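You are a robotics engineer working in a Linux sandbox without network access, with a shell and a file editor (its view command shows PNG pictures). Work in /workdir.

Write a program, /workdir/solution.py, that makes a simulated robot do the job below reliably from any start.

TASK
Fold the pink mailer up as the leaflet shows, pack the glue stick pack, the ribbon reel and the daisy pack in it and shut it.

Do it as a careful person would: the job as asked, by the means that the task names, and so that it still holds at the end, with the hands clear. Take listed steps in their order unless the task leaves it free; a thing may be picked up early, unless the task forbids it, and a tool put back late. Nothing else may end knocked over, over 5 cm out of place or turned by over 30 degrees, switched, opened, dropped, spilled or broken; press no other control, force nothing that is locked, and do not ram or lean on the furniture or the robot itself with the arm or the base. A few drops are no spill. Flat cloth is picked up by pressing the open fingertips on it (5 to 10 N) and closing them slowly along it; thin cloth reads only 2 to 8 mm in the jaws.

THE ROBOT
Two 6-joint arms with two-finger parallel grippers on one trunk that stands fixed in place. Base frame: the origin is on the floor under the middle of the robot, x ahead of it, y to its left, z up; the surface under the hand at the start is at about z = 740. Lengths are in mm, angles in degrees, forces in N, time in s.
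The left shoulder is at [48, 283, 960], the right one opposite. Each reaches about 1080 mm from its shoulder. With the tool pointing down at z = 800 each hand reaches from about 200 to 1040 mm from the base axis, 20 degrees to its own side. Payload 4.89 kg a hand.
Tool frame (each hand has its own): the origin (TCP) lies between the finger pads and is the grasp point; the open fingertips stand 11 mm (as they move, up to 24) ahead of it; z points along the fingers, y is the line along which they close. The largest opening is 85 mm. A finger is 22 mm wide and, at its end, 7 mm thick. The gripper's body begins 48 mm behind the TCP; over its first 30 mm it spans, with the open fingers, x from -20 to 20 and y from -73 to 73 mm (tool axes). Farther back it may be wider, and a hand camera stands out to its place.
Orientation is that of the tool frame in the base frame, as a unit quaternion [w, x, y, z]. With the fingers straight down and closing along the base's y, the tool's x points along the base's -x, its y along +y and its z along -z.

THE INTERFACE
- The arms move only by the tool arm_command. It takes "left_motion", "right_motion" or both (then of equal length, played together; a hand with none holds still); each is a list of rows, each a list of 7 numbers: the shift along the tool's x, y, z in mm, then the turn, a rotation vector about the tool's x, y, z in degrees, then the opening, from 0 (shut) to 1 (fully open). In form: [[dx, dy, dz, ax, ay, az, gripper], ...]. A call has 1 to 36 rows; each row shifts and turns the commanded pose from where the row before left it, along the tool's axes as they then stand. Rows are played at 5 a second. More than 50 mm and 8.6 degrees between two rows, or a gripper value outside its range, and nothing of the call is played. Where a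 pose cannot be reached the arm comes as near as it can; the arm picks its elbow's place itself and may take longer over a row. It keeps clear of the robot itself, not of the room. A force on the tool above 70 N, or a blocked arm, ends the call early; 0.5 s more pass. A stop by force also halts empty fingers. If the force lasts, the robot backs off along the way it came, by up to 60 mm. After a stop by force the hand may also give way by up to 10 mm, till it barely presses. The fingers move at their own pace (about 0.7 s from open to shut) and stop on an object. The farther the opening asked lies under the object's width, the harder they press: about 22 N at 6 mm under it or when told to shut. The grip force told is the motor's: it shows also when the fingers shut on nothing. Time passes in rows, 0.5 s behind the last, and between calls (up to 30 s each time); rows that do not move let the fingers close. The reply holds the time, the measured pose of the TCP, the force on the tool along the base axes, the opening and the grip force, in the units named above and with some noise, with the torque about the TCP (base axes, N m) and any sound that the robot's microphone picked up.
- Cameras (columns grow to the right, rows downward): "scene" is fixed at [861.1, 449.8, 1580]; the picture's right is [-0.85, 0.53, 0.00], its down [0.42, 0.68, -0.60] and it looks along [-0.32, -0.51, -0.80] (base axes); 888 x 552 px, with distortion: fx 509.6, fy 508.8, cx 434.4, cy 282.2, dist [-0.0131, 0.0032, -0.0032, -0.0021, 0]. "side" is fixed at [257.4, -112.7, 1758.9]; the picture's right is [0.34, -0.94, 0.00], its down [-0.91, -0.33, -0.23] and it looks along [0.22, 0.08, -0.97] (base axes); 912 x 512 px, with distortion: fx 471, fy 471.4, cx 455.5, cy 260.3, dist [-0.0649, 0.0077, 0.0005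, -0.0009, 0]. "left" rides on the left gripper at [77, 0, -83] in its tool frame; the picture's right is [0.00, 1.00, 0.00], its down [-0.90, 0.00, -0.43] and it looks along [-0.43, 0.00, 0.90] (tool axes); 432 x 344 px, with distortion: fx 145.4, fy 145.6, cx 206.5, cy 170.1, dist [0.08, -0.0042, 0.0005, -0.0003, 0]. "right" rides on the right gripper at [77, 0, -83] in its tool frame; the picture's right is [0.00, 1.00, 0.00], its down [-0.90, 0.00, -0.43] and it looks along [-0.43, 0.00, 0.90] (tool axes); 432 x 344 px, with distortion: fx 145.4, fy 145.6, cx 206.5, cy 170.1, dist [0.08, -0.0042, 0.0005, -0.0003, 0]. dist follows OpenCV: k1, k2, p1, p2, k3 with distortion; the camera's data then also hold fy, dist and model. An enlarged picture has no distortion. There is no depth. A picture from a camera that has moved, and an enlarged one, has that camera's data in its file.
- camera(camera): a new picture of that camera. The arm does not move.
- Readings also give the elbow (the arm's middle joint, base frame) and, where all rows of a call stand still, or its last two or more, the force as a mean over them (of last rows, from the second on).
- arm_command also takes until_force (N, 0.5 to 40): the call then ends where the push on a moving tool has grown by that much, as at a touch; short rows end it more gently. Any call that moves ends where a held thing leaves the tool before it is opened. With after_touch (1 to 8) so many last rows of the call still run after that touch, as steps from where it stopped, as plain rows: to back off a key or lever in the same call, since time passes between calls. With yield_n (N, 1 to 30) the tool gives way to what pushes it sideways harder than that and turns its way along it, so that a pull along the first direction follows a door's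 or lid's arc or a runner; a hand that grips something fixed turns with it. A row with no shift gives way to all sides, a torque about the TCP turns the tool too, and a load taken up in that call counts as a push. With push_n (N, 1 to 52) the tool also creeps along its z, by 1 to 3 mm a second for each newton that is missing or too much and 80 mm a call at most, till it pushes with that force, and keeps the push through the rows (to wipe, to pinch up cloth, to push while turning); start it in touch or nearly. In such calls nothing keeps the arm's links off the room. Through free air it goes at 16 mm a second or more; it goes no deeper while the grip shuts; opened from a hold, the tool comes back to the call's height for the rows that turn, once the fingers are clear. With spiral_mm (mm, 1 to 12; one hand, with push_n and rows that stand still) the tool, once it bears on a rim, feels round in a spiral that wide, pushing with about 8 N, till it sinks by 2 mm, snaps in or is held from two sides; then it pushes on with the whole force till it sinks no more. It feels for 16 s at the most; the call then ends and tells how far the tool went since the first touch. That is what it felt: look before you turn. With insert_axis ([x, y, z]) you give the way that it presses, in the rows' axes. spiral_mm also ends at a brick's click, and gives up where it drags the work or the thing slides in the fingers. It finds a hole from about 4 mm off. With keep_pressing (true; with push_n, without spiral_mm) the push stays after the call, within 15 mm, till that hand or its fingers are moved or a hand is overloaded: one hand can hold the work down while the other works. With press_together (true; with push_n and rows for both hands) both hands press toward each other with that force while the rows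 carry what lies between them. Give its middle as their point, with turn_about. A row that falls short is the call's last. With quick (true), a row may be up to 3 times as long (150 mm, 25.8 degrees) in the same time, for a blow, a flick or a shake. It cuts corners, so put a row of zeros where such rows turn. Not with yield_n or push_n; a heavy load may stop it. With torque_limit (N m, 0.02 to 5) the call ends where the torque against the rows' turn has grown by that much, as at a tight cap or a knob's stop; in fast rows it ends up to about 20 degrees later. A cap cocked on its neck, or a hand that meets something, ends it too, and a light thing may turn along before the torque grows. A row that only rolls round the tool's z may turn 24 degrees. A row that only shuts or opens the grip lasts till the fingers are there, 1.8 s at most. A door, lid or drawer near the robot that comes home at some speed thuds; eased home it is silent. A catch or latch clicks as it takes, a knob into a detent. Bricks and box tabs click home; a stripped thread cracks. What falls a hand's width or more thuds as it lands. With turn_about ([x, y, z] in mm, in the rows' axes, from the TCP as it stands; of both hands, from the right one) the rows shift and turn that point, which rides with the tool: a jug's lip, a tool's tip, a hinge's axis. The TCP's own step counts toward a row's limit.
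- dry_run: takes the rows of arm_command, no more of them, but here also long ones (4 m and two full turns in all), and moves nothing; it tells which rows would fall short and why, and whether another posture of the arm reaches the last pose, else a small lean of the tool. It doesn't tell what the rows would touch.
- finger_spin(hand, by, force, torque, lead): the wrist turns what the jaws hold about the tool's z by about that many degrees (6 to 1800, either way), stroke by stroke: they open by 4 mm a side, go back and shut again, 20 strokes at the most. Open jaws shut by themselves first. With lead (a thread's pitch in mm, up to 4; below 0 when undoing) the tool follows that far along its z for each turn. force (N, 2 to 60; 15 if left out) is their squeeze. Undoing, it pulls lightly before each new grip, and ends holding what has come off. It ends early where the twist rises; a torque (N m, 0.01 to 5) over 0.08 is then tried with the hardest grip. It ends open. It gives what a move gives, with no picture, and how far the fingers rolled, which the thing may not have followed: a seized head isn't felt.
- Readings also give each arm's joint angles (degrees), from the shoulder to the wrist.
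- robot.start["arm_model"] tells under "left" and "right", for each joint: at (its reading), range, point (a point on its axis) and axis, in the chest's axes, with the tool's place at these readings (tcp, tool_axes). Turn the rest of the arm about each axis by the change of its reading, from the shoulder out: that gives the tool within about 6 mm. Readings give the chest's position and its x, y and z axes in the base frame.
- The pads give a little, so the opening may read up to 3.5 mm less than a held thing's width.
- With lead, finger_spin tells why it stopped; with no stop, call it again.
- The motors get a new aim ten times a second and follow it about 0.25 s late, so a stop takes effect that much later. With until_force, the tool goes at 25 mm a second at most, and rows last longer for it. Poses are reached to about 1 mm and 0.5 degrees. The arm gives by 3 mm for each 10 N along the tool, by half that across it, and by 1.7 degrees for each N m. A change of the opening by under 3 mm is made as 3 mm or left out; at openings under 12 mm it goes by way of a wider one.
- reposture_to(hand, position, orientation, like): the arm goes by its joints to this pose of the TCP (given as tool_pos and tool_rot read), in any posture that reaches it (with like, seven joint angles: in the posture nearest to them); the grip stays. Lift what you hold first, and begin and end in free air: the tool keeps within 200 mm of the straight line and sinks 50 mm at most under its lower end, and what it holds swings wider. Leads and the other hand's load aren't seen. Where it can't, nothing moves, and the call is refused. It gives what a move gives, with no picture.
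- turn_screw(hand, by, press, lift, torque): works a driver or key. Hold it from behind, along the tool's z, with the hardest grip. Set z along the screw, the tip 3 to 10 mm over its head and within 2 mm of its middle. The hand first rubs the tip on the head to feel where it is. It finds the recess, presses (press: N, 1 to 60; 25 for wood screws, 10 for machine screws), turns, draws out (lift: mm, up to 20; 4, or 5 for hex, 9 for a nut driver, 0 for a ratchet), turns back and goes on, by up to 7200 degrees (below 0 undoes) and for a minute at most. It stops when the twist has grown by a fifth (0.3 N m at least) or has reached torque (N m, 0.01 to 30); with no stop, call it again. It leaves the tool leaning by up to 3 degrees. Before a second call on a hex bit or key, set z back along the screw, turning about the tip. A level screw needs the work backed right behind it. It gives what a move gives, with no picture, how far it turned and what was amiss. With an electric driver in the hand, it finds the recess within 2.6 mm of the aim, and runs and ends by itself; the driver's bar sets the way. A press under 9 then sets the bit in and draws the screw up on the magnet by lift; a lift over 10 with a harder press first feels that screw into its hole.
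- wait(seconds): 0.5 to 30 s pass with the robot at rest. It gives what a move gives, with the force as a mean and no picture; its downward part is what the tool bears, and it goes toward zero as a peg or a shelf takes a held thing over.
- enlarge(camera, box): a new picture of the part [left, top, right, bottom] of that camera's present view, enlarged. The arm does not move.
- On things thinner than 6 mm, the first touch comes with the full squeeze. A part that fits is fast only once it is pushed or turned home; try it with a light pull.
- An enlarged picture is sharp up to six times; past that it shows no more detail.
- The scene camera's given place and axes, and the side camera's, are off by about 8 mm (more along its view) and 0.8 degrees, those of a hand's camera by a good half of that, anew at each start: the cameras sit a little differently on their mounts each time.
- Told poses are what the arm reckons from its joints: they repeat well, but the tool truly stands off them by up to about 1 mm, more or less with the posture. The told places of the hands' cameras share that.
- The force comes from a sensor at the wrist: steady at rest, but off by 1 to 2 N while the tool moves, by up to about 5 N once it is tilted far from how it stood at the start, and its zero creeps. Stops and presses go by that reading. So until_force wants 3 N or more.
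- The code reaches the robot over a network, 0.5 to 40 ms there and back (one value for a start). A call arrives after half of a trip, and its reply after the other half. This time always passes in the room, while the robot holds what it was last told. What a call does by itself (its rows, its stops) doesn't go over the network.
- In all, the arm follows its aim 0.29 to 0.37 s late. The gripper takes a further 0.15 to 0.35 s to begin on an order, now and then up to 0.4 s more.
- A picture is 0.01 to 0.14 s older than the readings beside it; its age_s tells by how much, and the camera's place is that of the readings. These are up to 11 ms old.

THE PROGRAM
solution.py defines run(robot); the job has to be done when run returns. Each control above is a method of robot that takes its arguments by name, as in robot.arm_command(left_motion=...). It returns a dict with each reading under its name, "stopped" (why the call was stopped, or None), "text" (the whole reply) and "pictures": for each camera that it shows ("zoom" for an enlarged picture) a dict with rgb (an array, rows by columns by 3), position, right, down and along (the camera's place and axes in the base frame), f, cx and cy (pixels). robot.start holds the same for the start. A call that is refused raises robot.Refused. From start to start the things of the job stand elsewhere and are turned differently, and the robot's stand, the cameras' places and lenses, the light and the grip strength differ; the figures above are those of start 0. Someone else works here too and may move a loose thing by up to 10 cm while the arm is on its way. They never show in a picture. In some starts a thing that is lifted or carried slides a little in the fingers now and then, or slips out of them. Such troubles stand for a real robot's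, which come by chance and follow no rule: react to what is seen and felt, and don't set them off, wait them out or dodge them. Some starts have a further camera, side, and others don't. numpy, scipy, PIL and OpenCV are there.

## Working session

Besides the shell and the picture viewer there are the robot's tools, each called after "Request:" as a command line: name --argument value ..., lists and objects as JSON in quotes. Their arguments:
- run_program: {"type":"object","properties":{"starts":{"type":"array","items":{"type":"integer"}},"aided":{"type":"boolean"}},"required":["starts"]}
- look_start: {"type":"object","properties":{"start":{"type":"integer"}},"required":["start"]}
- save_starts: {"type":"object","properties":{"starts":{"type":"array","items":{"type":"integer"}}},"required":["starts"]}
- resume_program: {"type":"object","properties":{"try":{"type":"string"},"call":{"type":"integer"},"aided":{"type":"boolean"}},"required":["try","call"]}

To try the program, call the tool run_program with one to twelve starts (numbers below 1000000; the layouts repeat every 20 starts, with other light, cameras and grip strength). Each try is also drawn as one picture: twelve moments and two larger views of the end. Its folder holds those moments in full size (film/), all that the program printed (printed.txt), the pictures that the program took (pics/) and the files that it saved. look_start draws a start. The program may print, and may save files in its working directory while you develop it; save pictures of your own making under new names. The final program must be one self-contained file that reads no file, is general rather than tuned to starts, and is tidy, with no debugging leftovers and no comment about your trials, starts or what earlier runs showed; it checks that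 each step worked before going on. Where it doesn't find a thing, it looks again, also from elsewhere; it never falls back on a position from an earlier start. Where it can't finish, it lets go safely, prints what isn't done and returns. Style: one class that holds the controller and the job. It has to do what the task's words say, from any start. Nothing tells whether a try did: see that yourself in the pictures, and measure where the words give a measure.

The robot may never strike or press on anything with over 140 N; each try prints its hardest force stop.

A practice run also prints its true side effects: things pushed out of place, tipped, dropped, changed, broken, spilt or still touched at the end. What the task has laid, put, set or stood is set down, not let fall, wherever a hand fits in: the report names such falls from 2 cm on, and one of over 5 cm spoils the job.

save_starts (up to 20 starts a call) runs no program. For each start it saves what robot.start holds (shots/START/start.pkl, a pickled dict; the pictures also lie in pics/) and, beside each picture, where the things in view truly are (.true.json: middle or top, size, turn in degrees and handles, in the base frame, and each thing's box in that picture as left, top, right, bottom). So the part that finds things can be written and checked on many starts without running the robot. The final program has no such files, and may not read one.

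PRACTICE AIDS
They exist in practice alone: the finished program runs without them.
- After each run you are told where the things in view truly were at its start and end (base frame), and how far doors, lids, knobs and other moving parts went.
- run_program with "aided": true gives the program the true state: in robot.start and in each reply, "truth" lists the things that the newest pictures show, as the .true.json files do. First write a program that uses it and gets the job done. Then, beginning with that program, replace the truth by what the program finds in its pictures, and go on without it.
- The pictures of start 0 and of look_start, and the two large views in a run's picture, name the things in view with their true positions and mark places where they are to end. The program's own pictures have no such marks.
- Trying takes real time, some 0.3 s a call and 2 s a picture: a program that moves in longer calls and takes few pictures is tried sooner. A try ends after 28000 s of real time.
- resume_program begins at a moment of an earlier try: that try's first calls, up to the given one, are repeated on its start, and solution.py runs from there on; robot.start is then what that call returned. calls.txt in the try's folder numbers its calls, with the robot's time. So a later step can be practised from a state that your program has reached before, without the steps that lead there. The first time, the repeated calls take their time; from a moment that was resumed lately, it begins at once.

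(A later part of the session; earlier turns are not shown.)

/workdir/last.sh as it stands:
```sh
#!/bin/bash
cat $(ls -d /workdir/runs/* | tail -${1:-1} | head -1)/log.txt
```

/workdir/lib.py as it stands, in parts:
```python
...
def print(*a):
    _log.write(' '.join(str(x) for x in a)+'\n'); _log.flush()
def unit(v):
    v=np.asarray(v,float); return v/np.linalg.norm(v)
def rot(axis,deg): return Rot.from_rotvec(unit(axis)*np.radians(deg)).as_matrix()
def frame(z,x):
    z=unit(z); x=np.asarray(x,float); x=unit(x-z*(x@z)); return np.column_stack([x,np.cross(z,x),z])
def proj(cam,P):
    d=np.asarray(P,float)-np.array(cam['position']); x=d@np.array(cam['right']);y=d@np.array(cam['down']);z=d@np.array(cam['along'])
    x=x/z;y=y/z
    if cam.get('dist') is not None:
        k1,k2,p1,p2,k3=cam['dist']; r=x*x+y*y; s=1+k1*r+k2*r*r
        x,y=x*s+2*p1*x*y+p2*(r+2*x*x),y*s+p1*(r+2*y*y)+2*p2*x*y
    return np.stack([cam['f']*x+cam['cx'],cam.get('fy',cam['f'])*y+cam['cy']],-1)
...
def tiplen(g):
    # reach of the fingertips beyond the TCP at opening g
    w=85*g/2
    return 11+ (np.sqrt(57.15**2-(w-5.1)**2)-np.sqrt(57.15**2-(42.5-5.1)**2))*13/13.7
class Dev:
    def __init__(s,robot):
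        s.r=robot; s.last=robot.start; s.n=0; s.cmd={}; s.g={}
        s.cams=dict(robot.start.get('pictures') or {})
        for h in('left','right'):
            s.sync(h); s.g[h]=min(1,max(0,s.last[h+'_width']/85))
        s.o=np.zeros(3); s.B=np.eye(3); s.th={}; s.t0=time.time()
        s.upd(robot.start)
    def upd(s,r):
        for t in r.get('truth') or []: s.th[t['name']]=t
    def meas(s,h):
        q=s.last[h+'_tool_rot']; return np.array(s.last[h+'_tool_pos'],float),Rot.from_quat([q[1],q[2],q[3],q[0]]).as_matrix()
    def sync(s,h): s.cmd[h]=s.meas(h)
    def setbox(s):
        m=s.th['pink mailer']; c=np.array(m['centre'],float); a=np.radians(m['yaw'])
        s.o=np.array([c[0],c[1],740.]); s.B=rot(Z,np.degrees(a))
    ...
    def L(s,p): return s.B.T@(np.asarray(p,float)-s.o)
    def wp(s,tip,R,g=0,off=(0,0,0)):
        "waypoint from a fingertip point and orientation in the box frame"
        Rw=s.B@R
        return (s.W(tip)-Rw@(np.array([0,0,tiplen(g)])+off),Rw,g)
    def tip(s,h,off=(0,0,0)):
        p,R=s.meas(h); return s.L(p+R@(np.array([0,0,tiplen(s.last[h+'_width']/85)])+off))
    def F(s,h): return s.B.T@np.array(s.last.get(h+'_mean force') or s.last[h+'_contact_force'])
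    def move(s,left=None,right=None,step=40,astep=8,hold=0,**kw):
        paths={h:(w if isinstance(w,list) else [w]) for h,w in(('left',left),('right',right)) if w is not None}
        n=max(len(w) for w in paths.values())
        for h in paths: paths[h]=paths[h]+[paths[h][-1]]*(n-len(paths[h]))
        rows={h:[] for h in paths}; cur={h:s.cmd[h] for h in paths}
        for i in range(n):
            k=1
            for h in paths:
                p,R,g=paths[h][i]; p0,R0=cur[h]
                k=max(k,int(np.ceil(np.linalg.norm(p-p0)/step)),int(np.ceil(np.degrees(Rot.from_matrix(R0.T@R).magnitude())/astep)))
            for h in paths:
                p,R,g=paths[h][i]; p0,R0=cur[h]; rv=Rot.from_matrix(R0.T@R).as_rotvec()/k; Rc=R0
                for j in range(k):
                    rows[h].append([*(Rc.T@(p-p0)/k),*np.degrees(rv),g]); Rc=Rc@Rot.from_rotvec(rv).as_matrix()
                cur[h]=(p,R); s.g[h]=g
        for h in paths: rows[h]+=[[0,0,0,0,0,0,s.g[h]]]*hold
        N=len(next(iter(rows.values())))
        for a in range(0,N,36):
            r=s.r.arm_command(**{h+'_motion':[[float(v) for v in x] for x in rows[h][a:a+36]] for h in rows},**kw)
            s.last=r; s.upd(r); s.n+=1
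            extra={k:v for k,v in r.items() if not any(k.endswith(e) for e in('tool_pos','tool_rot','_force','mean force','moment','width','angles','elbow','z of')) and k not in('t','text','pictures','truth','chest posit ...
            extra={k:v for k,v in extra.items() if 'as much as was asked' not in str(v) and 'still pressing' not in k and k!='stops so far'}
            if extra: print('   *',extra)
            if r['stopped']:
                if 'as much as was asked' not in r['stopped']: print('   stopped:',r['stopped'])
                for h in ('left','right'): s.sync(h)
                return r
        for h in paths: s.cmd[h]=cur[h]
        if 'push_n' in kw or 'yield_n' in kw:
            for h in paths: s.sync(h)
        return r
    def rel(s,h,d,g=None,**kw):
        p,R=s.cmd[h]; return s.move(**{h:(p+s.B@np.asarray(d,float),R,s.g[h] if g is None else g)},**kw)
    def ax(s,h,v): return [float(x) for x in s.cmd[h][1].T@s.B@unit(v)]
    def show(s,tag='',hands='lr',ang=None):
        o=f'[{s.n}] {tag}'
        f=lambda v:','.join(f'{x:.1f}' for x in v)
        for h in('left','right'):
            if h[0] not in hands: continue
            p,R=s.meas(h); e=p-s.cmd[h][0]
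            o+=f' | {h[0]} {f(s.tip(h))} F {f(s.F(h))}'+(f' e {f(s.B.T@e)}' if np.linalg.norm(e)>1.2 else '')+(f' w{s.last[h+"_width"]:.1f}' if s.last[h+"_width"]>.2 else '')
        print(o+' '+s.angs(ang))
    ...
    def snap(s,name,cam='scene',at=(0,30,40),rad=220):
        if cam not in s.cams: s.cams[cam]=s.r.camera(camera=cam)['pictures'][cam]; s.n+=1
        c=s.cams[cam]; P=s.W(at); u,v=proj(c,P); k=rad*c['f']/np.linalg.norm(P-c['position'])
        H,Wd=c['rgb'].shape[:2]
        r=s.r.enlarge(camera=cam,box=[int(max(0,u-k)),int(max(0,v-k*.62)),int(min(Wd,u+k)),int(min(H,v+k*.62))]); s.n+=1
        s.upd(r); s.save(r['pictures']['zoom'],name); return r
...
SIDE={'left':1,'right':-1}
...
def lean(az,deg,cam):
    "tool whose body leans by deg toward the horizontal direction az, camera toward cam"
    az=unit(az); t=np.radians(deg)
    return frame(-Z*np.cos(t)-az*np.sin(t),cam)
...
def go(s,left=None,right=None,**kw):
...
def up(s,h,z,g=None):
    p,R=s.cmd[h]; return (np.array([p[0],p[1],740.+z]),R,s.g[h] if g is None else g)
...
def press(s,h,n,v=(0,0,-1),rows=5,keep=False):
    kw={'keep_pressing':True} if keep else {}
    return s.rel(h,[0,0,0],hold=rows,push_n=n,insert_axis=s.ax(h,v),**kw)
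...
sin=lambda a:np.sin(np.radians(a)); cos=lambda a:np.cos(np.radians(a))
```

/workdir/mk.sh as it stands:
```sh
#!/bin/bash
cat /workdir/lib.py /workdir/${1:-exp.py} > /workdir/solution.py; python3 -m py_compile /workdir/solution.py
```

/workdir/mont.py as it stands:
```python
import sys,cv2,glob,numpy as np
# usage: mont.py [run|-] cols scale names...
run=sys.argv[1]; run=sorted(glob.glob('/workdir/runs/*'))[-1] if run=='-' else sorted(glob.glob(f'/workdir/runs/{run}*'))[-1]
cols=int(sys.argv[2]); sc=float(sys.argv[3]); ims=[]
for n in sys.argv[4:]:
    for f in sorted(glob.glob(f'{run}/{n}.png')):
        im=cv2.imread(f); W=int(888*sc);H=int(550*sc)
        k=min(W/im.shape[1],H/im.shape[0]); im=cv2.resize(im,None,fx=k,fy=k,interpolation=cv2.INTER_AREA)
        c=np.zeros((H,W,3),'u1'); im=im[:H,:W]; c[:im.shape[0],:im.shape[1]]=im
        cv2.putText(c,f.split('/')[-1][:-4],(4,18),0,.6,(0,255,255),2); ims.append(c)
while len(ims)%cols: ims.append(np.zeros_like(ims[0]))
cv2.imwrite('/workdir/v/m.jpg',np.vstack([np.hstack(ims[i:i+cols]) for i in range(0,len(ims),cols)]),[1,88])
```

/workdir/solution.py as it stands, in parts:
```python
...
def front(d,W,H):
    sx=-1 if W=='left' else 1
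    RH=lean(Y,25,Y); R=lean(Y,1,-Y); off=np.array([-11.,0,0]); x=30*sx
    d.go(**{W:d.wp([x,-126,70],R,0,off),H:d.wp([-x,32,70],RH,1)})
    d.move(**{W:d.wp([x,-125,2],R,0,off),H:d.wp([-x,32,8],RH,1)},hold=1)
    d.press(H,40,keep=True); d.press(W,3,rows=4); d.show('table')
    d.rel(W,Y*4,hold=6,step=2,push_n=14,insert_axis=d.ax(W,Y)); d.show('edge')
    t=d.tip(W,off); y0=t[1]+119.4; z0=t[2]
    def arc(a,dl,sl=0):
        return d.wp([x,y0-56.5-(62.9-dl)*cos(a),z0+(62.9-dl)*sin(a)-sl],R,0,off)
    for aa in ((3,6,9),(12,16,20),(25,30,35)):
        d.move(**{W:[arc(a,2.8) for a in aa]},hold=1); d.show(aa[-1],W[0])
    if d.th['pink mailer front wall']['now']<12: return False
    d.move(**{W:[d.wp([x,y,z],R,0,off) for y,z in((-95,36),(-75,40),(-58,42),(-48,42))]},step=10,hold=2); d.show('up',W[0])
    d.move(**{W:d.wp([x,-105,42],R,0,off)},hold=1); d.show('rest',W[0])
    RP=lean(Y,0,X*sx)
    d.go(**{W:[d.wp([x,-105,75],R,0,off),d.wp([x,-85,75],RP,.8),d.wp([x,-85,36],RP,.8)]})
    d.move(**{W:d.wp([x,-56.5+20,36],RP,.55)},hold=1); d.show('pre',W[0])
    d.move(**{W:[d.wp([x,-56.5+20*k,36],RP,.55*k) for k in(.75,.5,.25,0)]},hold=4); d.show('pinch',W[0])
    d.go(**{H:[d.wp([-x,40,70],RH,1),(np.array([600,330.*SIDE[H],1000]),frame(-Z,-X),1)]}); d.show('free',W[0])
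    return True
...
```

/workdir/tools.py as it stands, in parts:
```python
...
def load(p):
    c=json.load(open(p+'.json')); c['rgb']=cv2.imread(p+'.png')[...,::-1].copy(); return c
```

View /workdir/v/m.jpg

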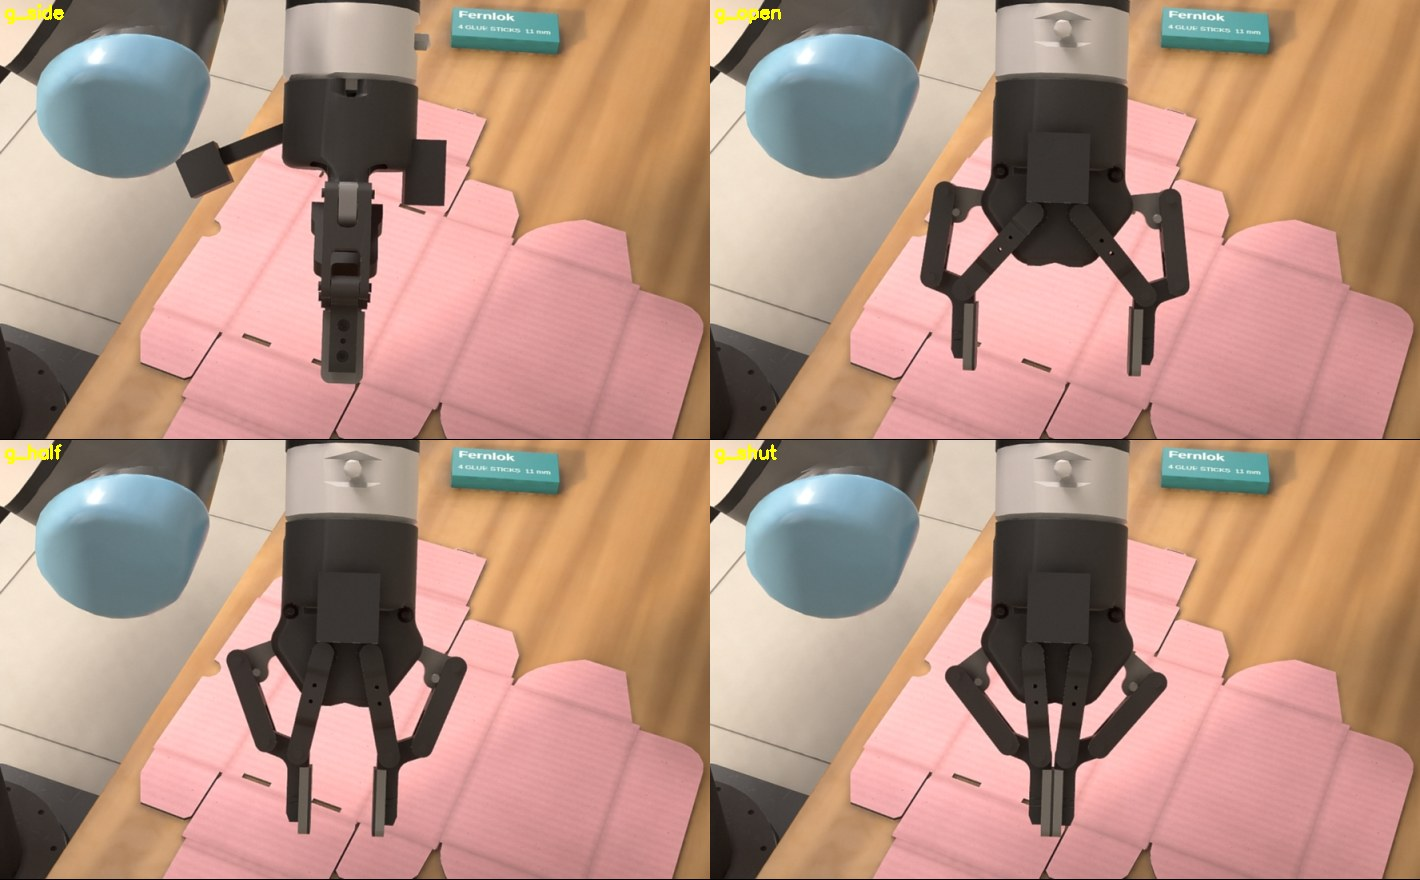

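```bash
cd /workdir; python3 - <<'E'
s=open('lib.py').read()
s=s.replace("""        if 'push_n' in kw or 'yield_n' in kw:
            for h in paths: s.sync(h)
        return r""","""        for h in paths:
            p,R=s.meas(h); f=R.T@s.B@s.F(h)
            if 'push_n' in kw or 'yield_n' in kw: s.cmd[h]=(p-R@(f*[.22,.22,.33]),R); s.dirty[h]=True
            elif s.dirty.get(h) and np.linalg.norm(f)<2.5: s.sync(h); s.dirty[h]=False
            elif np.linalg.norm(f)<2.5 and np.linalg.norm(p-s.cmd[h][0])>1.5:
                print('   resync',h,np.round(s.B.T@(p-s.cmd[h][0]),1)); s.sync(h)
        return r""")
s=s.replace("s.n=0; s.cmd={}","s.n=0; s.dirty={}; s.cmd={}")
s=s.replace("if extra: print('   *',extra)","""if extra: print('   *',str(extra)[:230])
            if any('out of reach' in k for k in extra): s.snap('fail',rad=400); raise SystemExit""")
open('lib.py','w').write(s)
E
cat > model.py <<'E'
"""offline clearance model: gripper parts as boxes, box panels as point clouds"""
import numpy as np, os, builtins
_d=os.getcwd(); os.chdir('/tmp'); exec(open('/workdir/lib.py').read()); os.chdir(_d); print=builtins.print
def parts(g):
    w=42.5*g; L=tiplen(g); P=[]
    def box(n,c,h,R=np.eye(3)): P.append((n,np.array(c,float),np.array(h,float),R))
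    def bar(n,a,b,hx,hw):
        a=np.array([0,*a]);b=np.array([0,*b]); z=unit(b-a); box(n,(a+b)/2,(hx,hw,np.linalg.norm(b-a)/2+hw*.6),frame(z,X))
    kn=np.array([57+11*min(1,g*1.6)**.8,-66-22*g**1.3])
    for s in(1,-1):
        box('pad',(0,s*(w+3.2),L-19),(11,3.2,19)); box('back',(0,s*(w+9),L-24),(9,3,18))
        bar('link',(s*(w+8),L-43),(s*(w+25),L-50),14,5)
        bar('knuckle',(s*(w+25),L-50),(s*kn[0],kn[1]),15,6.5)
        bar('inner',(s*(w+6),L-42),(s*13,-80),19,6)
        bar('driver',(s*kn[0],kn[1]),(s*31,-88),12,7)
    box('palm',(0,0,-80),(19,40,30)); box('base',(0,0,-175),(38,38,68))
    box('block',(-43,0,-108),(12,17,19)); box('cam',(81,0,-96),(13,13,13),rot(Y,-25)); box('stalk',(55,0,-118),(22,4,4),rot(Y,-25))
    return P
def poly_pts(poly,step=3):
    poly=np.array(poly,float); lo,hi=poly.min(0),poly.max(0)
    G=np.stack(np.meshgrid(np.arange(lo[0],hi[0],step),np.arange(lo[1],hi[1],step)),-1).reshape(-1,2)
    G=G[[cv2.pointPolygonTest(poly.astype('f4'),tuple(map(float,p)),False)>=0 for p in G]]
    E=np.vstack([np.linspace(a,b,int(np.linalg.norm(b-a)/1.5)+2) for a,b in zip(poly,np.roll(poly,-1,0))])
    G=np.vstack([G,E]); return np.column_stack([G,np.full(len(G),1.5)])
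rect=lambda x0,x1,y0,y1:[(x0,y0),(x1,y0),(x1,y1),(x0,y1)]
PAN={'base':(None,None,None,rect(-98.3,98.3,-56.5,56.5)),
 'FW':('base',(0,-56.5),-X,rect(-95,95,-119.4,-56.5)),'BW':('base',(0,56.5),X,rect(-95,95,56.5,119.4)),
 'L':('BW',(0,119.4),X,rect(-87,87,119.4,229)),'TF':('L',(0,229),X,[(-82,229),(82,229),(82,270),(77,281),(66,286),(-66,286),(-77,281),(-82,270)])}
for s,n in((1,'R'),(-1,'L')):
    m=lambda P:[(s*x,y) for x,y in P]; ear=[(95,59),(147,59),(147,102),(122,116),(95,117)]
    PAN[n+'FE']=('FW',(95*s,0),-Y*s,m([(x,-y) for x,y in ear])); PAN[n+'BE']=('BW',(95*s,0),-Y*s,m(ear))
    PAN[n+'OW']=('base',(98.3*s,0),-Y*s,m(rect(98.3,161.3,-58,58))); PAN[n+'WT']=(n+'OW',(161.3*s,0),-Y*s,m(rect(161.3,168,-55,55)))
    PAN[n+'IW']=(n+'WT',(168*s,0),-Y*s,m([(168,-53.5),(228.5,-51),(228.5,51),(168,53.5)]))
    PAN[n+'LW']=('L',(87*s,0),-Y*s,m([(87,122),(100,125),(120,141),(133,158),(140,172),(140,204),(87,223)]))
PTS={k:poly_pts(v[3]) for k,v in PAN.items()}
def place(k,P,A):
    while PAN[k][0]:
        c=np.array([*PAN[k][1],1.5]); P=(P-c)@rot(PAN[k][2],A.get(k,0)).T+c; k=PAN[k][0]
    return P
def cloud(A): return {k:place(k,PTS[k],A) for k in PAN}
def clear(tip,R,g,A,off=(0,0,0),below=8):
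    p=np.asarray(tip,float)-R@(np.array([0,0,tiplen(g)])+off); C=cloud(A); out={}
    for n,c,h,Rb in parts(g):
        Rw=R@Rb; cw=p+R@c
        out[n,'table']=min(out.get((n,'table'),1e9),cw[2]-np.abs(Rw[2])@h)
        for k,P in C.items():
            q=np.abs((P-cw)@Rw)-h; d=(np.linalg.norm(np.maximum(q,0),axis=1)+np.minimum(q.max(1),0)).min()-1.5
            out[n,k]=min(out.get((n,k),1e9),d)
    return ' '.join(f'{a}-{b}:{d:.0f}' for (a,b),d in sorted(out.items(),key=lambda t:t[1]) if d<below)
E
python3 - <<'E'
import sys; sys.path.insert(0,'/workdir')
from model import *
T=[]
for nm,g in(('g_side',1),('g_open',1),('g_half',.4),('g_shut',0)):
    f='/workdir/runs/015_start14/'+nm; c=json.load(open(f+'.json')); q=json.load(open(f+'_pose.json')); im=cv2.imread(f+'.png')
    p=np.array(q['p']);R=np.array(q['R'])
    tipuv=proj(c,p+R[:,2]*tiplen(g))
    for n,cc,h,Rb in parts(g):
        V=np.array([[i,j,k] for i in(-1,1) for j in(-1,1) for k in(-1,1)])*h
        uv=proj(c,p+(V@Rb.T+cc)@R.T)
        cv2.polylines(im,[cv2.convexHull(uv.astype('i4'))],True,(0,255,0),1)
    H,W=im.shape[:2]; T.append(im[:,W//2-230:W//2+200])
cv2.imwrite('/workdir/v/m.jpg',np.hstack(T))
E
```

```text
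(no output)
```

View /workdir/v/m.jpg

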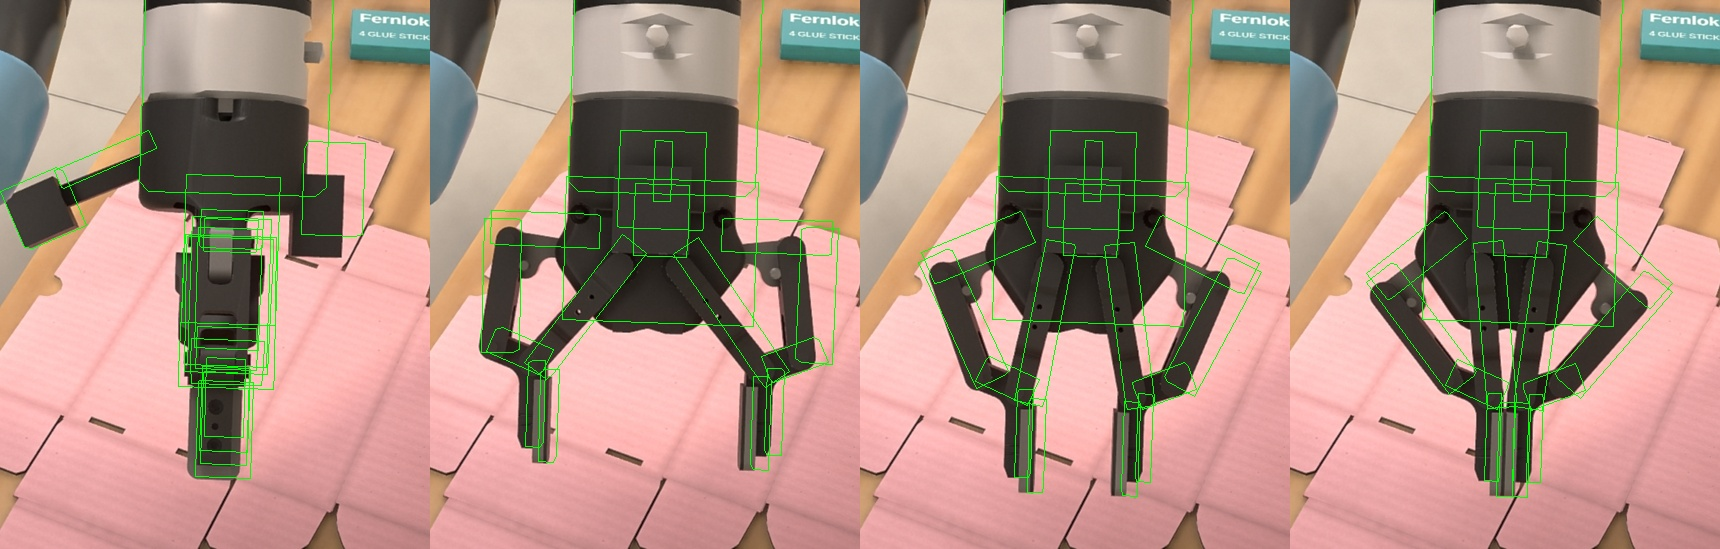

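```bash
cd /workdir; sed -i "s/box('base',(0,0,-175),(38,38,68))/box('base',(0,0,-172),(37,37,71))/; s/box('block',(-43,0,-108),(12,17,19))/box('block',(-41,0,-101),(12,17,19))/" model.py
cat > exp.py <<'E'
def front(d,W,H):
    sx=-1 if W=='left' else 1
    RH=lean(Y,25,Y); R=lean(Y,1,-Y); off=np.array([-11.,0,0]); x=28*sx
    d.go(**{W:d.wp([x,-126,70],R,0,off),H:d.wp([0,32,70],RH,1)})
    d.move(**{W:d.wp([x,-125,2],R,0,off),H:d.wp([0,32,8],RH,1)},hold=1)
    d.press(H,45,keep=True); d.press(W,3,rows=4); d.show('table')
    d.rel(W,Y*4+Z*.7,hold=6,step=2,push_n=13,insert_axis=d.ax(W,Y)); d.show('edge')
    t=d.tip(W,off); y0=t[1]+119.4; z0=t[2]
    def arc(a,dl,sl=0):
        return d.wp([x,y0-56.5-(62.9-dl)*cos(a),z0+(62.9-dl)*sin(a)-sl],R,0,off)
    for aa in (((3,0),(7,0),(11,0)),((15,0),(20,0),(25,0)),((30,3),(35,8),(40,13),(50,20))):
        d.move(**{W:[arc(a,2.8,sl) for a,sl in aa]},hold=1); d.show(aa[-1],W[0])
    if d.th['pink mailer front wall']['now']<12: return False
    d.move(**{W:[d.wp([x,y,z],R,0,off) for y,z in((-78,36),(-58,42),(-48,42))]},step=10,hold=1); d.show('up',W[0])
    d.move(**{W:d.wp([x,-105,42],R,0,off)},hold=1); d.show('rest',W[0])
    RP=lean(Y,0,X*sx)
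    d.go(**{W:[d.wp([x,-105,75],R,0,off),d.wp([x,-85,75],RP,.8),d.wp([x,-85,36],RP,.8)]})
    d.move(**{W:d.wp([x,-56.5+20,36],RP,.55)},hold=1); d.show('pre',W[0])
    d.move(**{W:[d.wp([x,-56.5+20*k,36],RP,.55*k) for k in(.75,.5,.25,0)]},hold=4); d.show('pinch',W[0])
    d.move(**{H:d.wp([0,45,70],RH,1)}); d.go(**{H:(np.array([600,330.*SIDE[H],1000]),frame(-Z,-X),1)}); d.show('free',W[0])
    return d.last[W+'_width']>.5
def carry(d,W,o1,yaw1,c=(0,60,0)):
    c=np.array(c,float); p,R=d.cmd[W]; pl=d.L(p); Rl=d.B.T@R
    yaw0=np.degrees(np.arctan2(d.B[1,0],d.B[0,0])); dy=(yaw1-yaw0+180)%360-180
    c0=d.W(c); c1=np.array([*o1,740.])+rot(Z,yaw1)@c; n=int(max(abs(dy)/6,np.linalg.norm(c1-c0)/20))+1; P=[]
    for t in np.arange(1,n+1)/n:
        B=rot(Z,yaw0+dy*t); P.append((c0+(c1-c0)*t+B@(pl-c),B@Rl,0))
    d.move(**{W:P},hold=2); d.o=np.array([*o1,740.]); d.B=rot(Z,yaw1); d.show('carried',W[0])
def back(d):
    W,H='left','right'; off=np.array([-11.,0,0]); R=lambda t:lean(Y,t,Y)
    RH=lean(-Y,28,Y)
    d.go(left=d.wp([0,293,70],R(-1),0,off),right=d.wp([0,0,100],RH,1))
    d.move(left=d.wp([0,292,2],R(-1),0,off),right=d.wp([0,0,9],RH,1),hold=1)
    d.press(H,25,keep=True); d.press(W,3,rows=4); d.show('table')
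    d.rel(W,-Y*4+Z*.7,hold=5,step=2,push_n=6,insert_axis=d.ax(W,-Y)); d.show('edge','l')
    y0=d.tip(W,off)[1]-286-1.3
    for seg in [((285.2,12,0),(284,24,0),(282,36,10),(279,45,25)),((270,48,35),(255,60,40)),((225,95,40),(190,130,35)),((150,160,30),(100,185,25)),((55,190,20),(30,188,20))]:
        d.move(left=[d.wp([0,y+y0,z],R(t),0,off) for y,z,t in seg],step=12,astep=5,hold=1); d.show('','l')
    d.snap('b1',at=(0,100,80),rad=300)
    d.move(left=[d.wp([0,120,175],R(30),0,off),d.wp([0,230,130],R(50),0,off)],hold=1); d.show('rest','l')
def both(d):
    RL=lambda t:lean(Y,t,Y); RR=lambda t:lean(-Y,t,-Y)
    d.move(right=d.wp([0,-10,90],lean(-Y,28,Y),1))
    d.go(right=[d.wp([25,-120,120],lean(-Y,28,Y),0),d.wp([25,-125,100],RR(40),0),d.wp([25,-110,38],RR(50),0)],left=[d.wp([25,200,70],RL(58),0),d.wp([25,130,42],RL(60),0)]); d.show('outside')
    def at(a,r=47,dl=0):
        return np.array([25,56.5+r*cos(a)+1.5*sin(a),1.5+r*sin(a)-1.5*cos(a)])
    off=np.array([-11.,0,0])
    def sweep(aa,**k):
        d.move(left=[d.wp(at(a),RL(55),0,off if a<140 else off) for a in aa],right=[d.wp(at(a)*[1,-1,1],RR(55),0,off) for a in aa],step=10,**k)
    for aa in((55,70,85),(100,115),(130,),(140,),(146,)):
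        sweep(aa,hold=1); d.show(aa[-1])
    d.snap('over',at=(0,0,60),rad=250)
    for w in(0,5,10,20):
        if w: sweep((100,120,135,146)); d.r.wait(seconds=w); d.show('held')
        sweep((130,110,90,70),hold=1); d.show(f'rest {w} t={d.last["t"]}','')
    d.last=d.r.wait(seconds=20); d.upd(d.last); d.show('later','')
def run(robot):
    d=Dev(robot); d.setbox()
    if not front(d,'left','right'): return
    carry(d,'left',(600,-110),0)
    p,R=d.cmd['left']; d.move(left=(p,R,.5),hold=3); d.go(left=[d.up('left',130),(np.array([600,250.,950]),R,0)]); d.show('let go')
    d.setbox(); back(d); both(d)
    print(d.last['t'],time.time()-d.t0)
E
./mk.sh; python3 - <<'E'
import sys; sys.path.insert(0,'/workdir')
from model import *
off=np.array([-11.,0,0])
at=lambda a,r=47:np.array([25,56.5+r*cos(a)+1.5*sin(a),1.5+r*sin(a)-1.5*cos(a)])
for a in(55,70,85,100,115,130,140):
    A={'FW':a,'BW':a}
    print(a,'L',clear(at(a),lean(Y,55,Y),0,A,off),'| R',clear(at(a)*[1,-1,1],lean(-Y,55,-Y),0,A,off))
print(clear([0,0,8],lean(-Y,28,Y),1,{'FW':55,'BW':97}))
E
```

```text
55 L block-L:-3 pad-BW:0 block-TF:1 back-BW:4 pad-L:5 inner-L:6 back-L:7 | R pad-FW:0 back-FW:4
70 L pad-BW:0 back-BW:5 | R pad-FW:0 back-FW:5
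85 L pad-BW:0 back-BW:6 | R pad-FW:0 back-FW:6
100 L pad-BW:0 back-BW:6 | R pad-FW:0 back-FW:6
115 L pad-BW:0 back-BW:6 | R pad-FW:0 back-FW:6
130 L pad-BW:-2 back-BW:4 | R pad-FW:-2 back-FW:4
140 L pad-BW:-4 back-BW:1 | R block-TF:-7 pad-FW:-4 back-FW:1
pad-base:0 cam-L:3 pad-table:3 back-base:6
```

```bash
cd /workdir; cat >> lib.py <<'E'
def against(P,n,R,hy=5.):
    "tip centre such that the shut fingertip just touches the plane through P with outward normal n"
    n=unit(n); return np.asarray(P,float)+n*(11*abs(n@R[:,0])+hy*abs(n@R[:,1]))
E
python3 - <<'E'
s=open('/workdir/exp.py').read()
a=s.index("    def at(a,r=47"); b=s.index("    for aa in((55,70")
s=s[:a]+"""    def at(a,r=44):
        n=np.array([0,sin(a),-cos(a)]); return against(np.array([25,56.5+r*cos(a),1.5+r*sin(a)])+1.5*n,n,RL(55))
    def sweep(aa,**k):
        d.move(left=[d.wp(at(a),RL(55),0) for a in aa],right=[d.wp(at(a)*[1,-1,1],RR(55),0) for a in aa],step=10,**k)
"""+s[b:]
s=s.replace("(140,),(146,))","(140,),(145,))").replace("135,146","135,145")
open('/workdir/exp.py','w').write(s)
E
./mk.sh
```

```text
(no output)
```

Request:
run_program --starts '[14]' --aided true

```text
start 14: the program ran to its end; ended at 18 s after 8 calls; force stops 0; side effects: kit box is still touched; picture: runs/016_start14/film.png
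truly, at the start (base frame, mm): pink mailer middle [551.0, -69.0, 741.0], turned -92.0 degrees; glue stick pack middle [592.0, 287.0, 748.0], turned 16.0 degrees; pink mailer inside top [555.0, -69.0, 743.0], turned -92.0 degrees; ribbon reel middle [499.0, -401.0, 749.0], turned 79.0 degrees; daisy pack middle [617.0, -387.0, 749.0], turned 105.0 degrees; pink mailer left back ear middle [643.0, 48.0, 741.0], turned to 0.0 degrees (shut 90.0, open 0.0); pink mailer left outer wall middle [557.0, 61.0, 741.0], turned to -0.0 degrees (shut 90.0, open 0.0); pink mailer left wall top middle [558.0, 96.0, 741.0], turned to 0.0 degrees (shut 90.0, open 0.0); pink mailer left lid wing middle [731.0, 34.0, 741.0], turned to 0.0 degrees (shut 90.0, open 0.0); pink mailer left inner wall middle [560.0, 130.0, 741.0], turned to 0.0 degrees (shut 90.0, open 0.0); pink mailer back wall middle [640.0, -72.0, 741.0], turned to -0.0 degrees (shut 90.0, open 0.0); pink mailer right inner wall middle [543.0, -268.0, 741.0], turned to 0.0 degrees (shut 90.0, open 0.0); pink mailer lid middle [726.0, -76.0, 741.0], turned to -0.0 degrees (shut 90.0, open 0.0); pink mailer right wall top middle [545.0, -234.0, 741.0], turned to 0.0 degrees (shut 90.0, open 0.0); pink mailer left front ear middle [470.0, 55.0, 741.0], turned to -0.0 degrees (shut 90.0, open 0.0); pink mailer right outer wall middle [546.0, -199.0, 741.0], turned to -0.0 degrees (shut 90.0, open 0.0)
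truly, at the end (base frame, mm): pink mailer middle [554.0, -68.0, 741.0], turned -93.0 degrees; glue stick pack middle [592.0, 287.0, 748.0], turned 16.0 degrees; pink mailer inside top [558.0, -68.0, 743.0], turned -93.0 degrees; ribbon reel middle [499.0, -401.0, 749.0], turned 79.0 degrees; daisy pack middle [617.0, -387.0, 749.0], turned 105.0 degrees; pink mailer back wall middle [642.0, -72.0, 741.0], turned to 0.1 degrees (shut 90.0, open 0.0); pink mailer front wall middle [466.0, -64.0, 743.0], turned to 2.0 degrees (shut 90.0, open 0.0); pink mailer left front ear middle [473.0, 56.0, 743.0], turned to -0.0 degrees (shut 90.0, open 0.0); pink mailer left back ear middle [646.0, 48.0, 742.0], turned to 0.0 degrees (shut 90.0, open 0.0); pink mailer right back ear middle [635.0, -192.0, 742.0], turned to 0.0 degrees (shut 90.0, open 0.0); pink mailer left outer wall middle [560.0, 62.0, 742.0], turned to 0.0 degrees (shut 90.0, open 0.0); pink mailer right outer wall middle [548.0, -198.0, 742.0], turned to 0.0 degrees (shut 90.0, open 0.0); pink mailer lid middle [728.0, -76.0, 742.0], turned to -0.0 degrees (shut 90.0, open 0.0); pink mailer right front ear middle [462.0, -184.0, 743.0], turned to -0.0 degrees (shut 90.0, open 0.0); pink mailer left wall top middle [562.0, 96.0, 742.0], turned to -0.0 degrees (shut 90.0, open 0.0); pink mailer right wall top middle [546.0, -233.0, 742.0], turned to -0.0 degrees (shut 90.0, open 0.0)
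truly, parts that move: pink mailer left back ear turns from 90 (shut) to 0 (open) degrees: 0 at the start, 0 to 0 on the way, 0 at the end; pink mailer left outer wall turns from 90 (shut) to 0 (open) degrees: -0 at the start, -0 to -0 on the way, 0 at the end; pink mailer left wall top turns from 90 (shut) to 0 (open) degrees: 0 at the start, 0 to 0 on the way, -0 at the end; pink mailer left lid wing turns from 90 (shut) to 0 (open) degrees: 0 at the start, 0 to 0 on the way, 0 at the end; pink mailer left inner wall turns from 90 (shut) to 0 (open) degrees: 0 at the start, 0 to 0 on the way, 0 at the end; pink mailer back wall turns from 90 (shut) to 0 (open) degrees: -0 at the start, -0 to 0.1 on the way, 0.1 at the end; pink mailer right inner wall turns from 90 (shut) to 0 (open) degrees: 0 at the start, 0 to 0 on the way, 0 at the end; pink mailer lid turns from 90 (shut) to 0 (open) degrees: -0 at the start, -0 to -0 on the way, -0 at the end
```

```bash
cd /workdir; ./last.sh; python3 mont.py - 2 0.8 b1 over fail
```

```text
[4] table | l -28.0,-136.5,-0.3 F -1.0,0.1,1.9 | r -0.4,32.2,6.4 F 4.2,-11.6,45.3 e 0.6,-0.5,10.0 w85.5 box -0,1,1,0d,0 
[5] edge | l -28.3,-127.9,-0.1 F 0.1,-10.7,3.6 e 0.0,-2.3,1.2 | r -0.6,33.4,6.3 F 3.2,-8.7,43.6 e 0.3,0.7,9.9 w85.5 box -1,2,1,-1d,0 
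[6] (11, 0) | l -28.3,-126.7,9.4 F -2.7,-9.2,-1.4 e -0.2,-2.6,-1.9 box -1,2,1,-1d,0 FW=9
[7] (25, 0) | l -27.8,-118.6,25.4 F -0.5,0.1,0.0 box -1,3,1,-1d,0 FW=2
[8] (50, 20) | l -27.9,-103.3,26.2 F -0.6,-0.1,0.1 box -1,3,1,-1d,0 FW=2
Traceback (most recent call last):
  File "/workdir/mont.py", line 12, in <module>
    cv2.imwrite('/workdir/v/m.jpg',np.vstack([np.hstack(ims[i:i+cols]) for i in range(0,len(ims),cols)]),[1,88])
                                   ~~~~~~~~~^^^^^^^^^^^^^^^^^^^^^^^^^^^^^^^^^^^^^^^^^^^^^^^^^^^^^^^^^^^^
    return _nx.concatenate(arrs, 0, dtype=dtype, casting=casting)
           ~~~~~~~~~~~~~~~^^^^^^^^^^^^^^^^^^^^^^^^^^^^^^^^^^^^^^^
ValueError: need at least one array to concatenate
```

View /workdir/v/m.jpg

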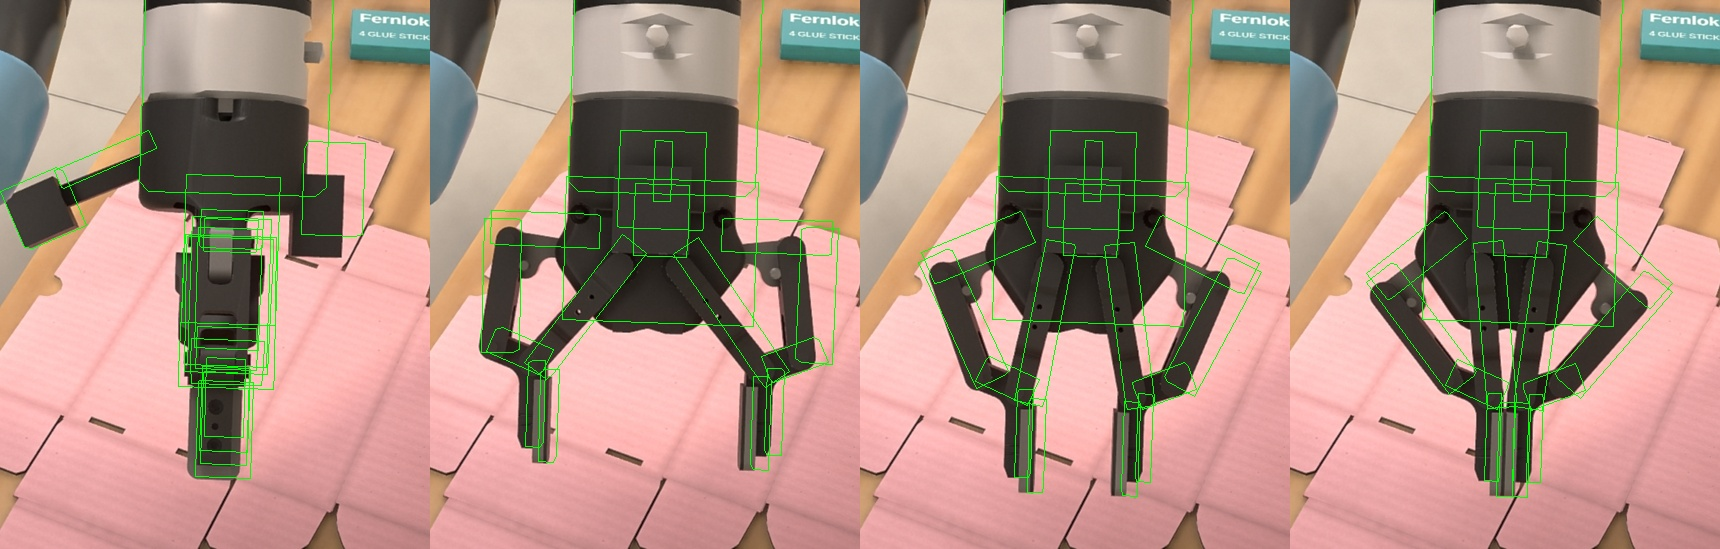

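```bash
cd /workdir; python3 - <<'E'
s=open('/workdir/exp.py').read()
s=s.replace("d.press(H,45,keep=True)","d.press(H,45,(0,-.3,-1),keep=True)")
s=s.replace("push_n=13,","push_n=17,")
s=s.replace("[arc(a,2.8,sl) for a,sl in aa]","[arc(a,4.5-max(0,a-15)/10,sl) for a,sl in aa]")
s=s.replace("d.press(H,25,keep=True)","d.press(H,25,(0,.25,-1),keep=True)")
open('/workdir/exp.py','w').write(s)
E
./mk.sh
```

```text
(no output)
```

Request:
run_program --starts '[14]' --aided true

```text
start 14: the program ran to its end; ended at 18 s after 8 calls; force stops 1, the hardest at 70 N; side effects: kit box is still touched; picture: runs/017_start14/film.png
truly, at the start (base frame, mm): pink mailer middle [551.0, -69.0, 741.0], turned -92.0 degrees; glue stick pack middle [592.0, 287.0, 748.0], turned 16.0 degrees; pink mailer inside top [555.0, -69.0, 743.0], turned -92.0 degrees; ribbon reel middle [499.0, -401.0, 749.0], turned 79.0 degrees; daisy pack middle [617.0, -387.0, 749.0], turned 105.0 degrees; pink mailer left back ear middle [643.0, 48.0, 741.0], turned to 0.0 degrees (shut 90.0, open 0.0); pink mailer left outer wall middle [557.0, 61.0, 741.0], turned to -0.0 degrees (shut 90.0, open 0.0); pink mailer left wall top middle [558.0, 96.0, 741.0], turned to 0.0 degrees (shut 90.0, open 0.0); pink mailer left lid wing middle [731.0, 34.0, 741.0], turned to 0.0 degrees (shut 90.0, open 0.0); pink mailer left inner wall middle [560.0, 130.0, 741.0], turned to 0.0 degrees (shut 90.0, open 0.0); pink mailer back wall middle [640.0, -72.0, 741.0], turned to -0.0 degrees (shut 90.0, open 0.0); pink mailer right inner wall middle [543.0, -268.0, 741.0], turned to 0.0 degrees (shut 90.0, open 0.0); pink mailer lid middle [726.0, -76.0, 741.0], turned to -0.0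 degrees (shut 90.0, open 0.0); pink mailer right wall top middle [545.0, -234.0, 741.0], turned to 0.0 degrees (shut 90.0, open 0.0); pink mailer left front ear middle [470.0, 55.0, 741.0], turned to -0.0 degrees (shut 90.0, open 0.0); pink mailer right outer wall middle [546.0, -199.0, 741.0], turned to -0.0 degrees (shut 90.0, open 0.0)
truly, at the end (base frame, mm): pink mailer middle [558.0, -69.0, 741.0], turned -94.0 degrees; glue stick pack middle [592.0, 287.0, 748.0], turned 16.0 degrees; pink mailer inside top [562.0, -69.0, 743.0], turned -94.0 degrees; ribbon reel middle [499.0, -401.0, 749.0], turned 79.0 degrees; daisy pack middle [617.0, -387.0, 749.0], turned 105.0 degrees; pink mailer back wall middle [646.0, -74.0, 742.0], turned to 0.1 degrees (shut 90.0, open 0.0); pink mailer front wall middle [471.0, -63.0, 745.0], turned to 6.2 degrees (shut 90.0, open 0.0); pink mailer left front ear middle [480.0, 57.0, 745.0], turned to 0.0 degrees (shut 90.0, open 0.0); pink mailer left back ear middle [652.0, 46.0, 742.0], turned to 0.6 degrees (shut 90.0, open 0.0); pink mailer left outer wall middle [567.0, 61.0, 742.0], turned to 0.4 degrees (shut 90.0, open 0.0); pink mailer right back ear middle [637.0, -194.0, 742.0], turned to 0.3 degrees (shut 90.0, open 0.0); pink mailer right outer wall middle [550.0, -198.0, 742.0], turned to 0.7 degrees (shut 90.0, open 0.0); pink mailer lid middle [732.0, -80.0, 742.0], turned to -0.2 degrees (shut 90.0, open 0.0); pink mailer right front ear middle [464.0, -183.0, 745.0], turned to -0.0 degrees (shut 90.0, open 0.0); pink mailer left wall top middle [569.0, 96.0, 742.0], turned to -0.1 degrees (shut 90.0, open 0.0); pink mailer right wall top middle [548.0, -233.0, 742.0], turned to -0.1 degrees (shut 90.0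, open 0.0)
truly, parts that move: pink mailer left back ear turns from 90 (shut) to 0 (open) degrees: 0 at the start, 0 to 0.6 on the way, 0.6 at the end; pink mailer left outer wall turns from 90 (shut) to 0 (open) degrees: -0 at the start, -0 to 0.4 on the way, 0.4 at the end; pink mailer left wall top turns from 90 (shut) to 0 (open) degrees: 0 at the start, -0.1 to 0 on the way, -0.1 at the end; pink mailer left lid wing turns from 90 (shut) to 0 (open) degrees: 0 at the start, 0 to 0 on the way, 0 at the end; pink mailer left inner wall turns from 90 (shut) to 0 (open) degrees: 0 at the start, 0 to 0 on the way, 0 at the end; pink mailer back wall turns from 90 (shut) to 0 (open) degrees: -0 at the start, -0 to 0.1 on the way, 0.1 at the end; pink mailer right inner wall turns from 90 (shut) to 0 (open) degrees: 0 at the start, 0 to 0 on the way, 0 at the end; pink mailer lid turns from 90 (shut) to 0 (open) degrees: -0 at the start, -0.2 to -0 on the way, -0.2 at the end
```

```bash
cd /workdir; ./last.sh; python3 mont.py - 2 0.8 b1 over fail
```

```text
[4] table | l -27.8,-136.2,-0.3 F -0.5,0.6,1.8 | r -0.1,31.6,6.1 F 3.8,0.1,46.6 e 0.6,1.4,10.2 w85.5 box 0,0,1,0d,0 
[5] edge | l -28.0,-129.3,-0.1 F -1.1,-16.1,7.7 e -0.2,-3.5,2.5 | r -0.2,31.7,6.1 F 3.6,1.2,45.6 e 0.5,1.5,10.2 w85.5 box -0,1,1,0d,0 
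[6] (11, 0) | l -28.6,-127.9,10.2 F -0.5,-15.5,-0.5 e -0.5,-3.9,-0.7 box -0,1,1,-1d,0 FW=9
[7] (25, 0) | l -28.6,-124.0,24.1 F -1.2,-13.2,0.2 e -0.5,-3.6,-0.8 box -1,1,1,-1d,0 FW=23
   * {'stopped in row 5 (right hand)': 'the force on the tool passed its limit at 70 N (the readings are from after the stop); the commanded pose is now the measured one'}
   stopped: stopped in row 5 (right hand): the force on the tool passed its limit at 70 N (the readings are from after the stop); the commanded pose is now the measured one
[8] (50, 20) | l -29.6,-119.9,26.6 F -0.4,0.4,0.3 box -0,7,1,-2d,0 FW=6 ROW=1
Traceback (most recent call last):
  File "/workdir/mont.py", line 12, in <module>
    cv2.imwrite('/workdir/v/m.jpg',np.vstack([np.hstack(ims[i:i+cols]) for i in range(0,len(ims),cols)]),[1,88])
                                   ~~~~~~~~~^^^^^^^^^^^^^^^^^^^^^^^^^^^^^^^^^^^^^^^^^^^^^^^^^^^^^^^^^^^^
    return _nx.concatenate(arrs, 0, dtype=dtype, casting=casting)
           ~~~~~~~~~~~~~~~^^^^^^^^^^^^^^^^^^^^^^^^^^^^^^^^^^^^^^^
ValueError: need at least one array to concatenate
```

```bash
cd /workdir; python3 - <<'E'
s=open('/workdir/exp.py').read()
a=s.index("    for aa in (((3,0)"); b=s.index("    d.move(**{W:d.wp([x,-105,42]")
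s=s[:a]+"""    for aa in ((3,7,11,15,20,25),(30,35,40,45,50)):
        d.move(**{W:[arc(a,4.5) for a in aa]},hold=1); d.show(aa[-1],W[0])
    d.move(**{W:[d.wp([x,-123,44],R,0,off),d.wp([x,-123,9],R,0,off)]},step=15); d.show('out',W[0])
    if d.th['pink mailer front wall']['now']<12: return False
    d.move(**{W:[arc(a,0,15) for a in(22,30,38,46,54)]},hold=1); d.show('54',W[0])
    d.move(**{W:[d.wp([x,y,z],R,0,off) for y,z in((-78,40),(-58,42),(-48,42))]},step=10,hold=1); d.show('up',W[0])
"""+s[b:]
s=s.replace("d.press(H,45,","d.press(H,40,")
open('/workdir/exp.py','w').write(s)
E
./mk.sh
```

```text
(no output)
```

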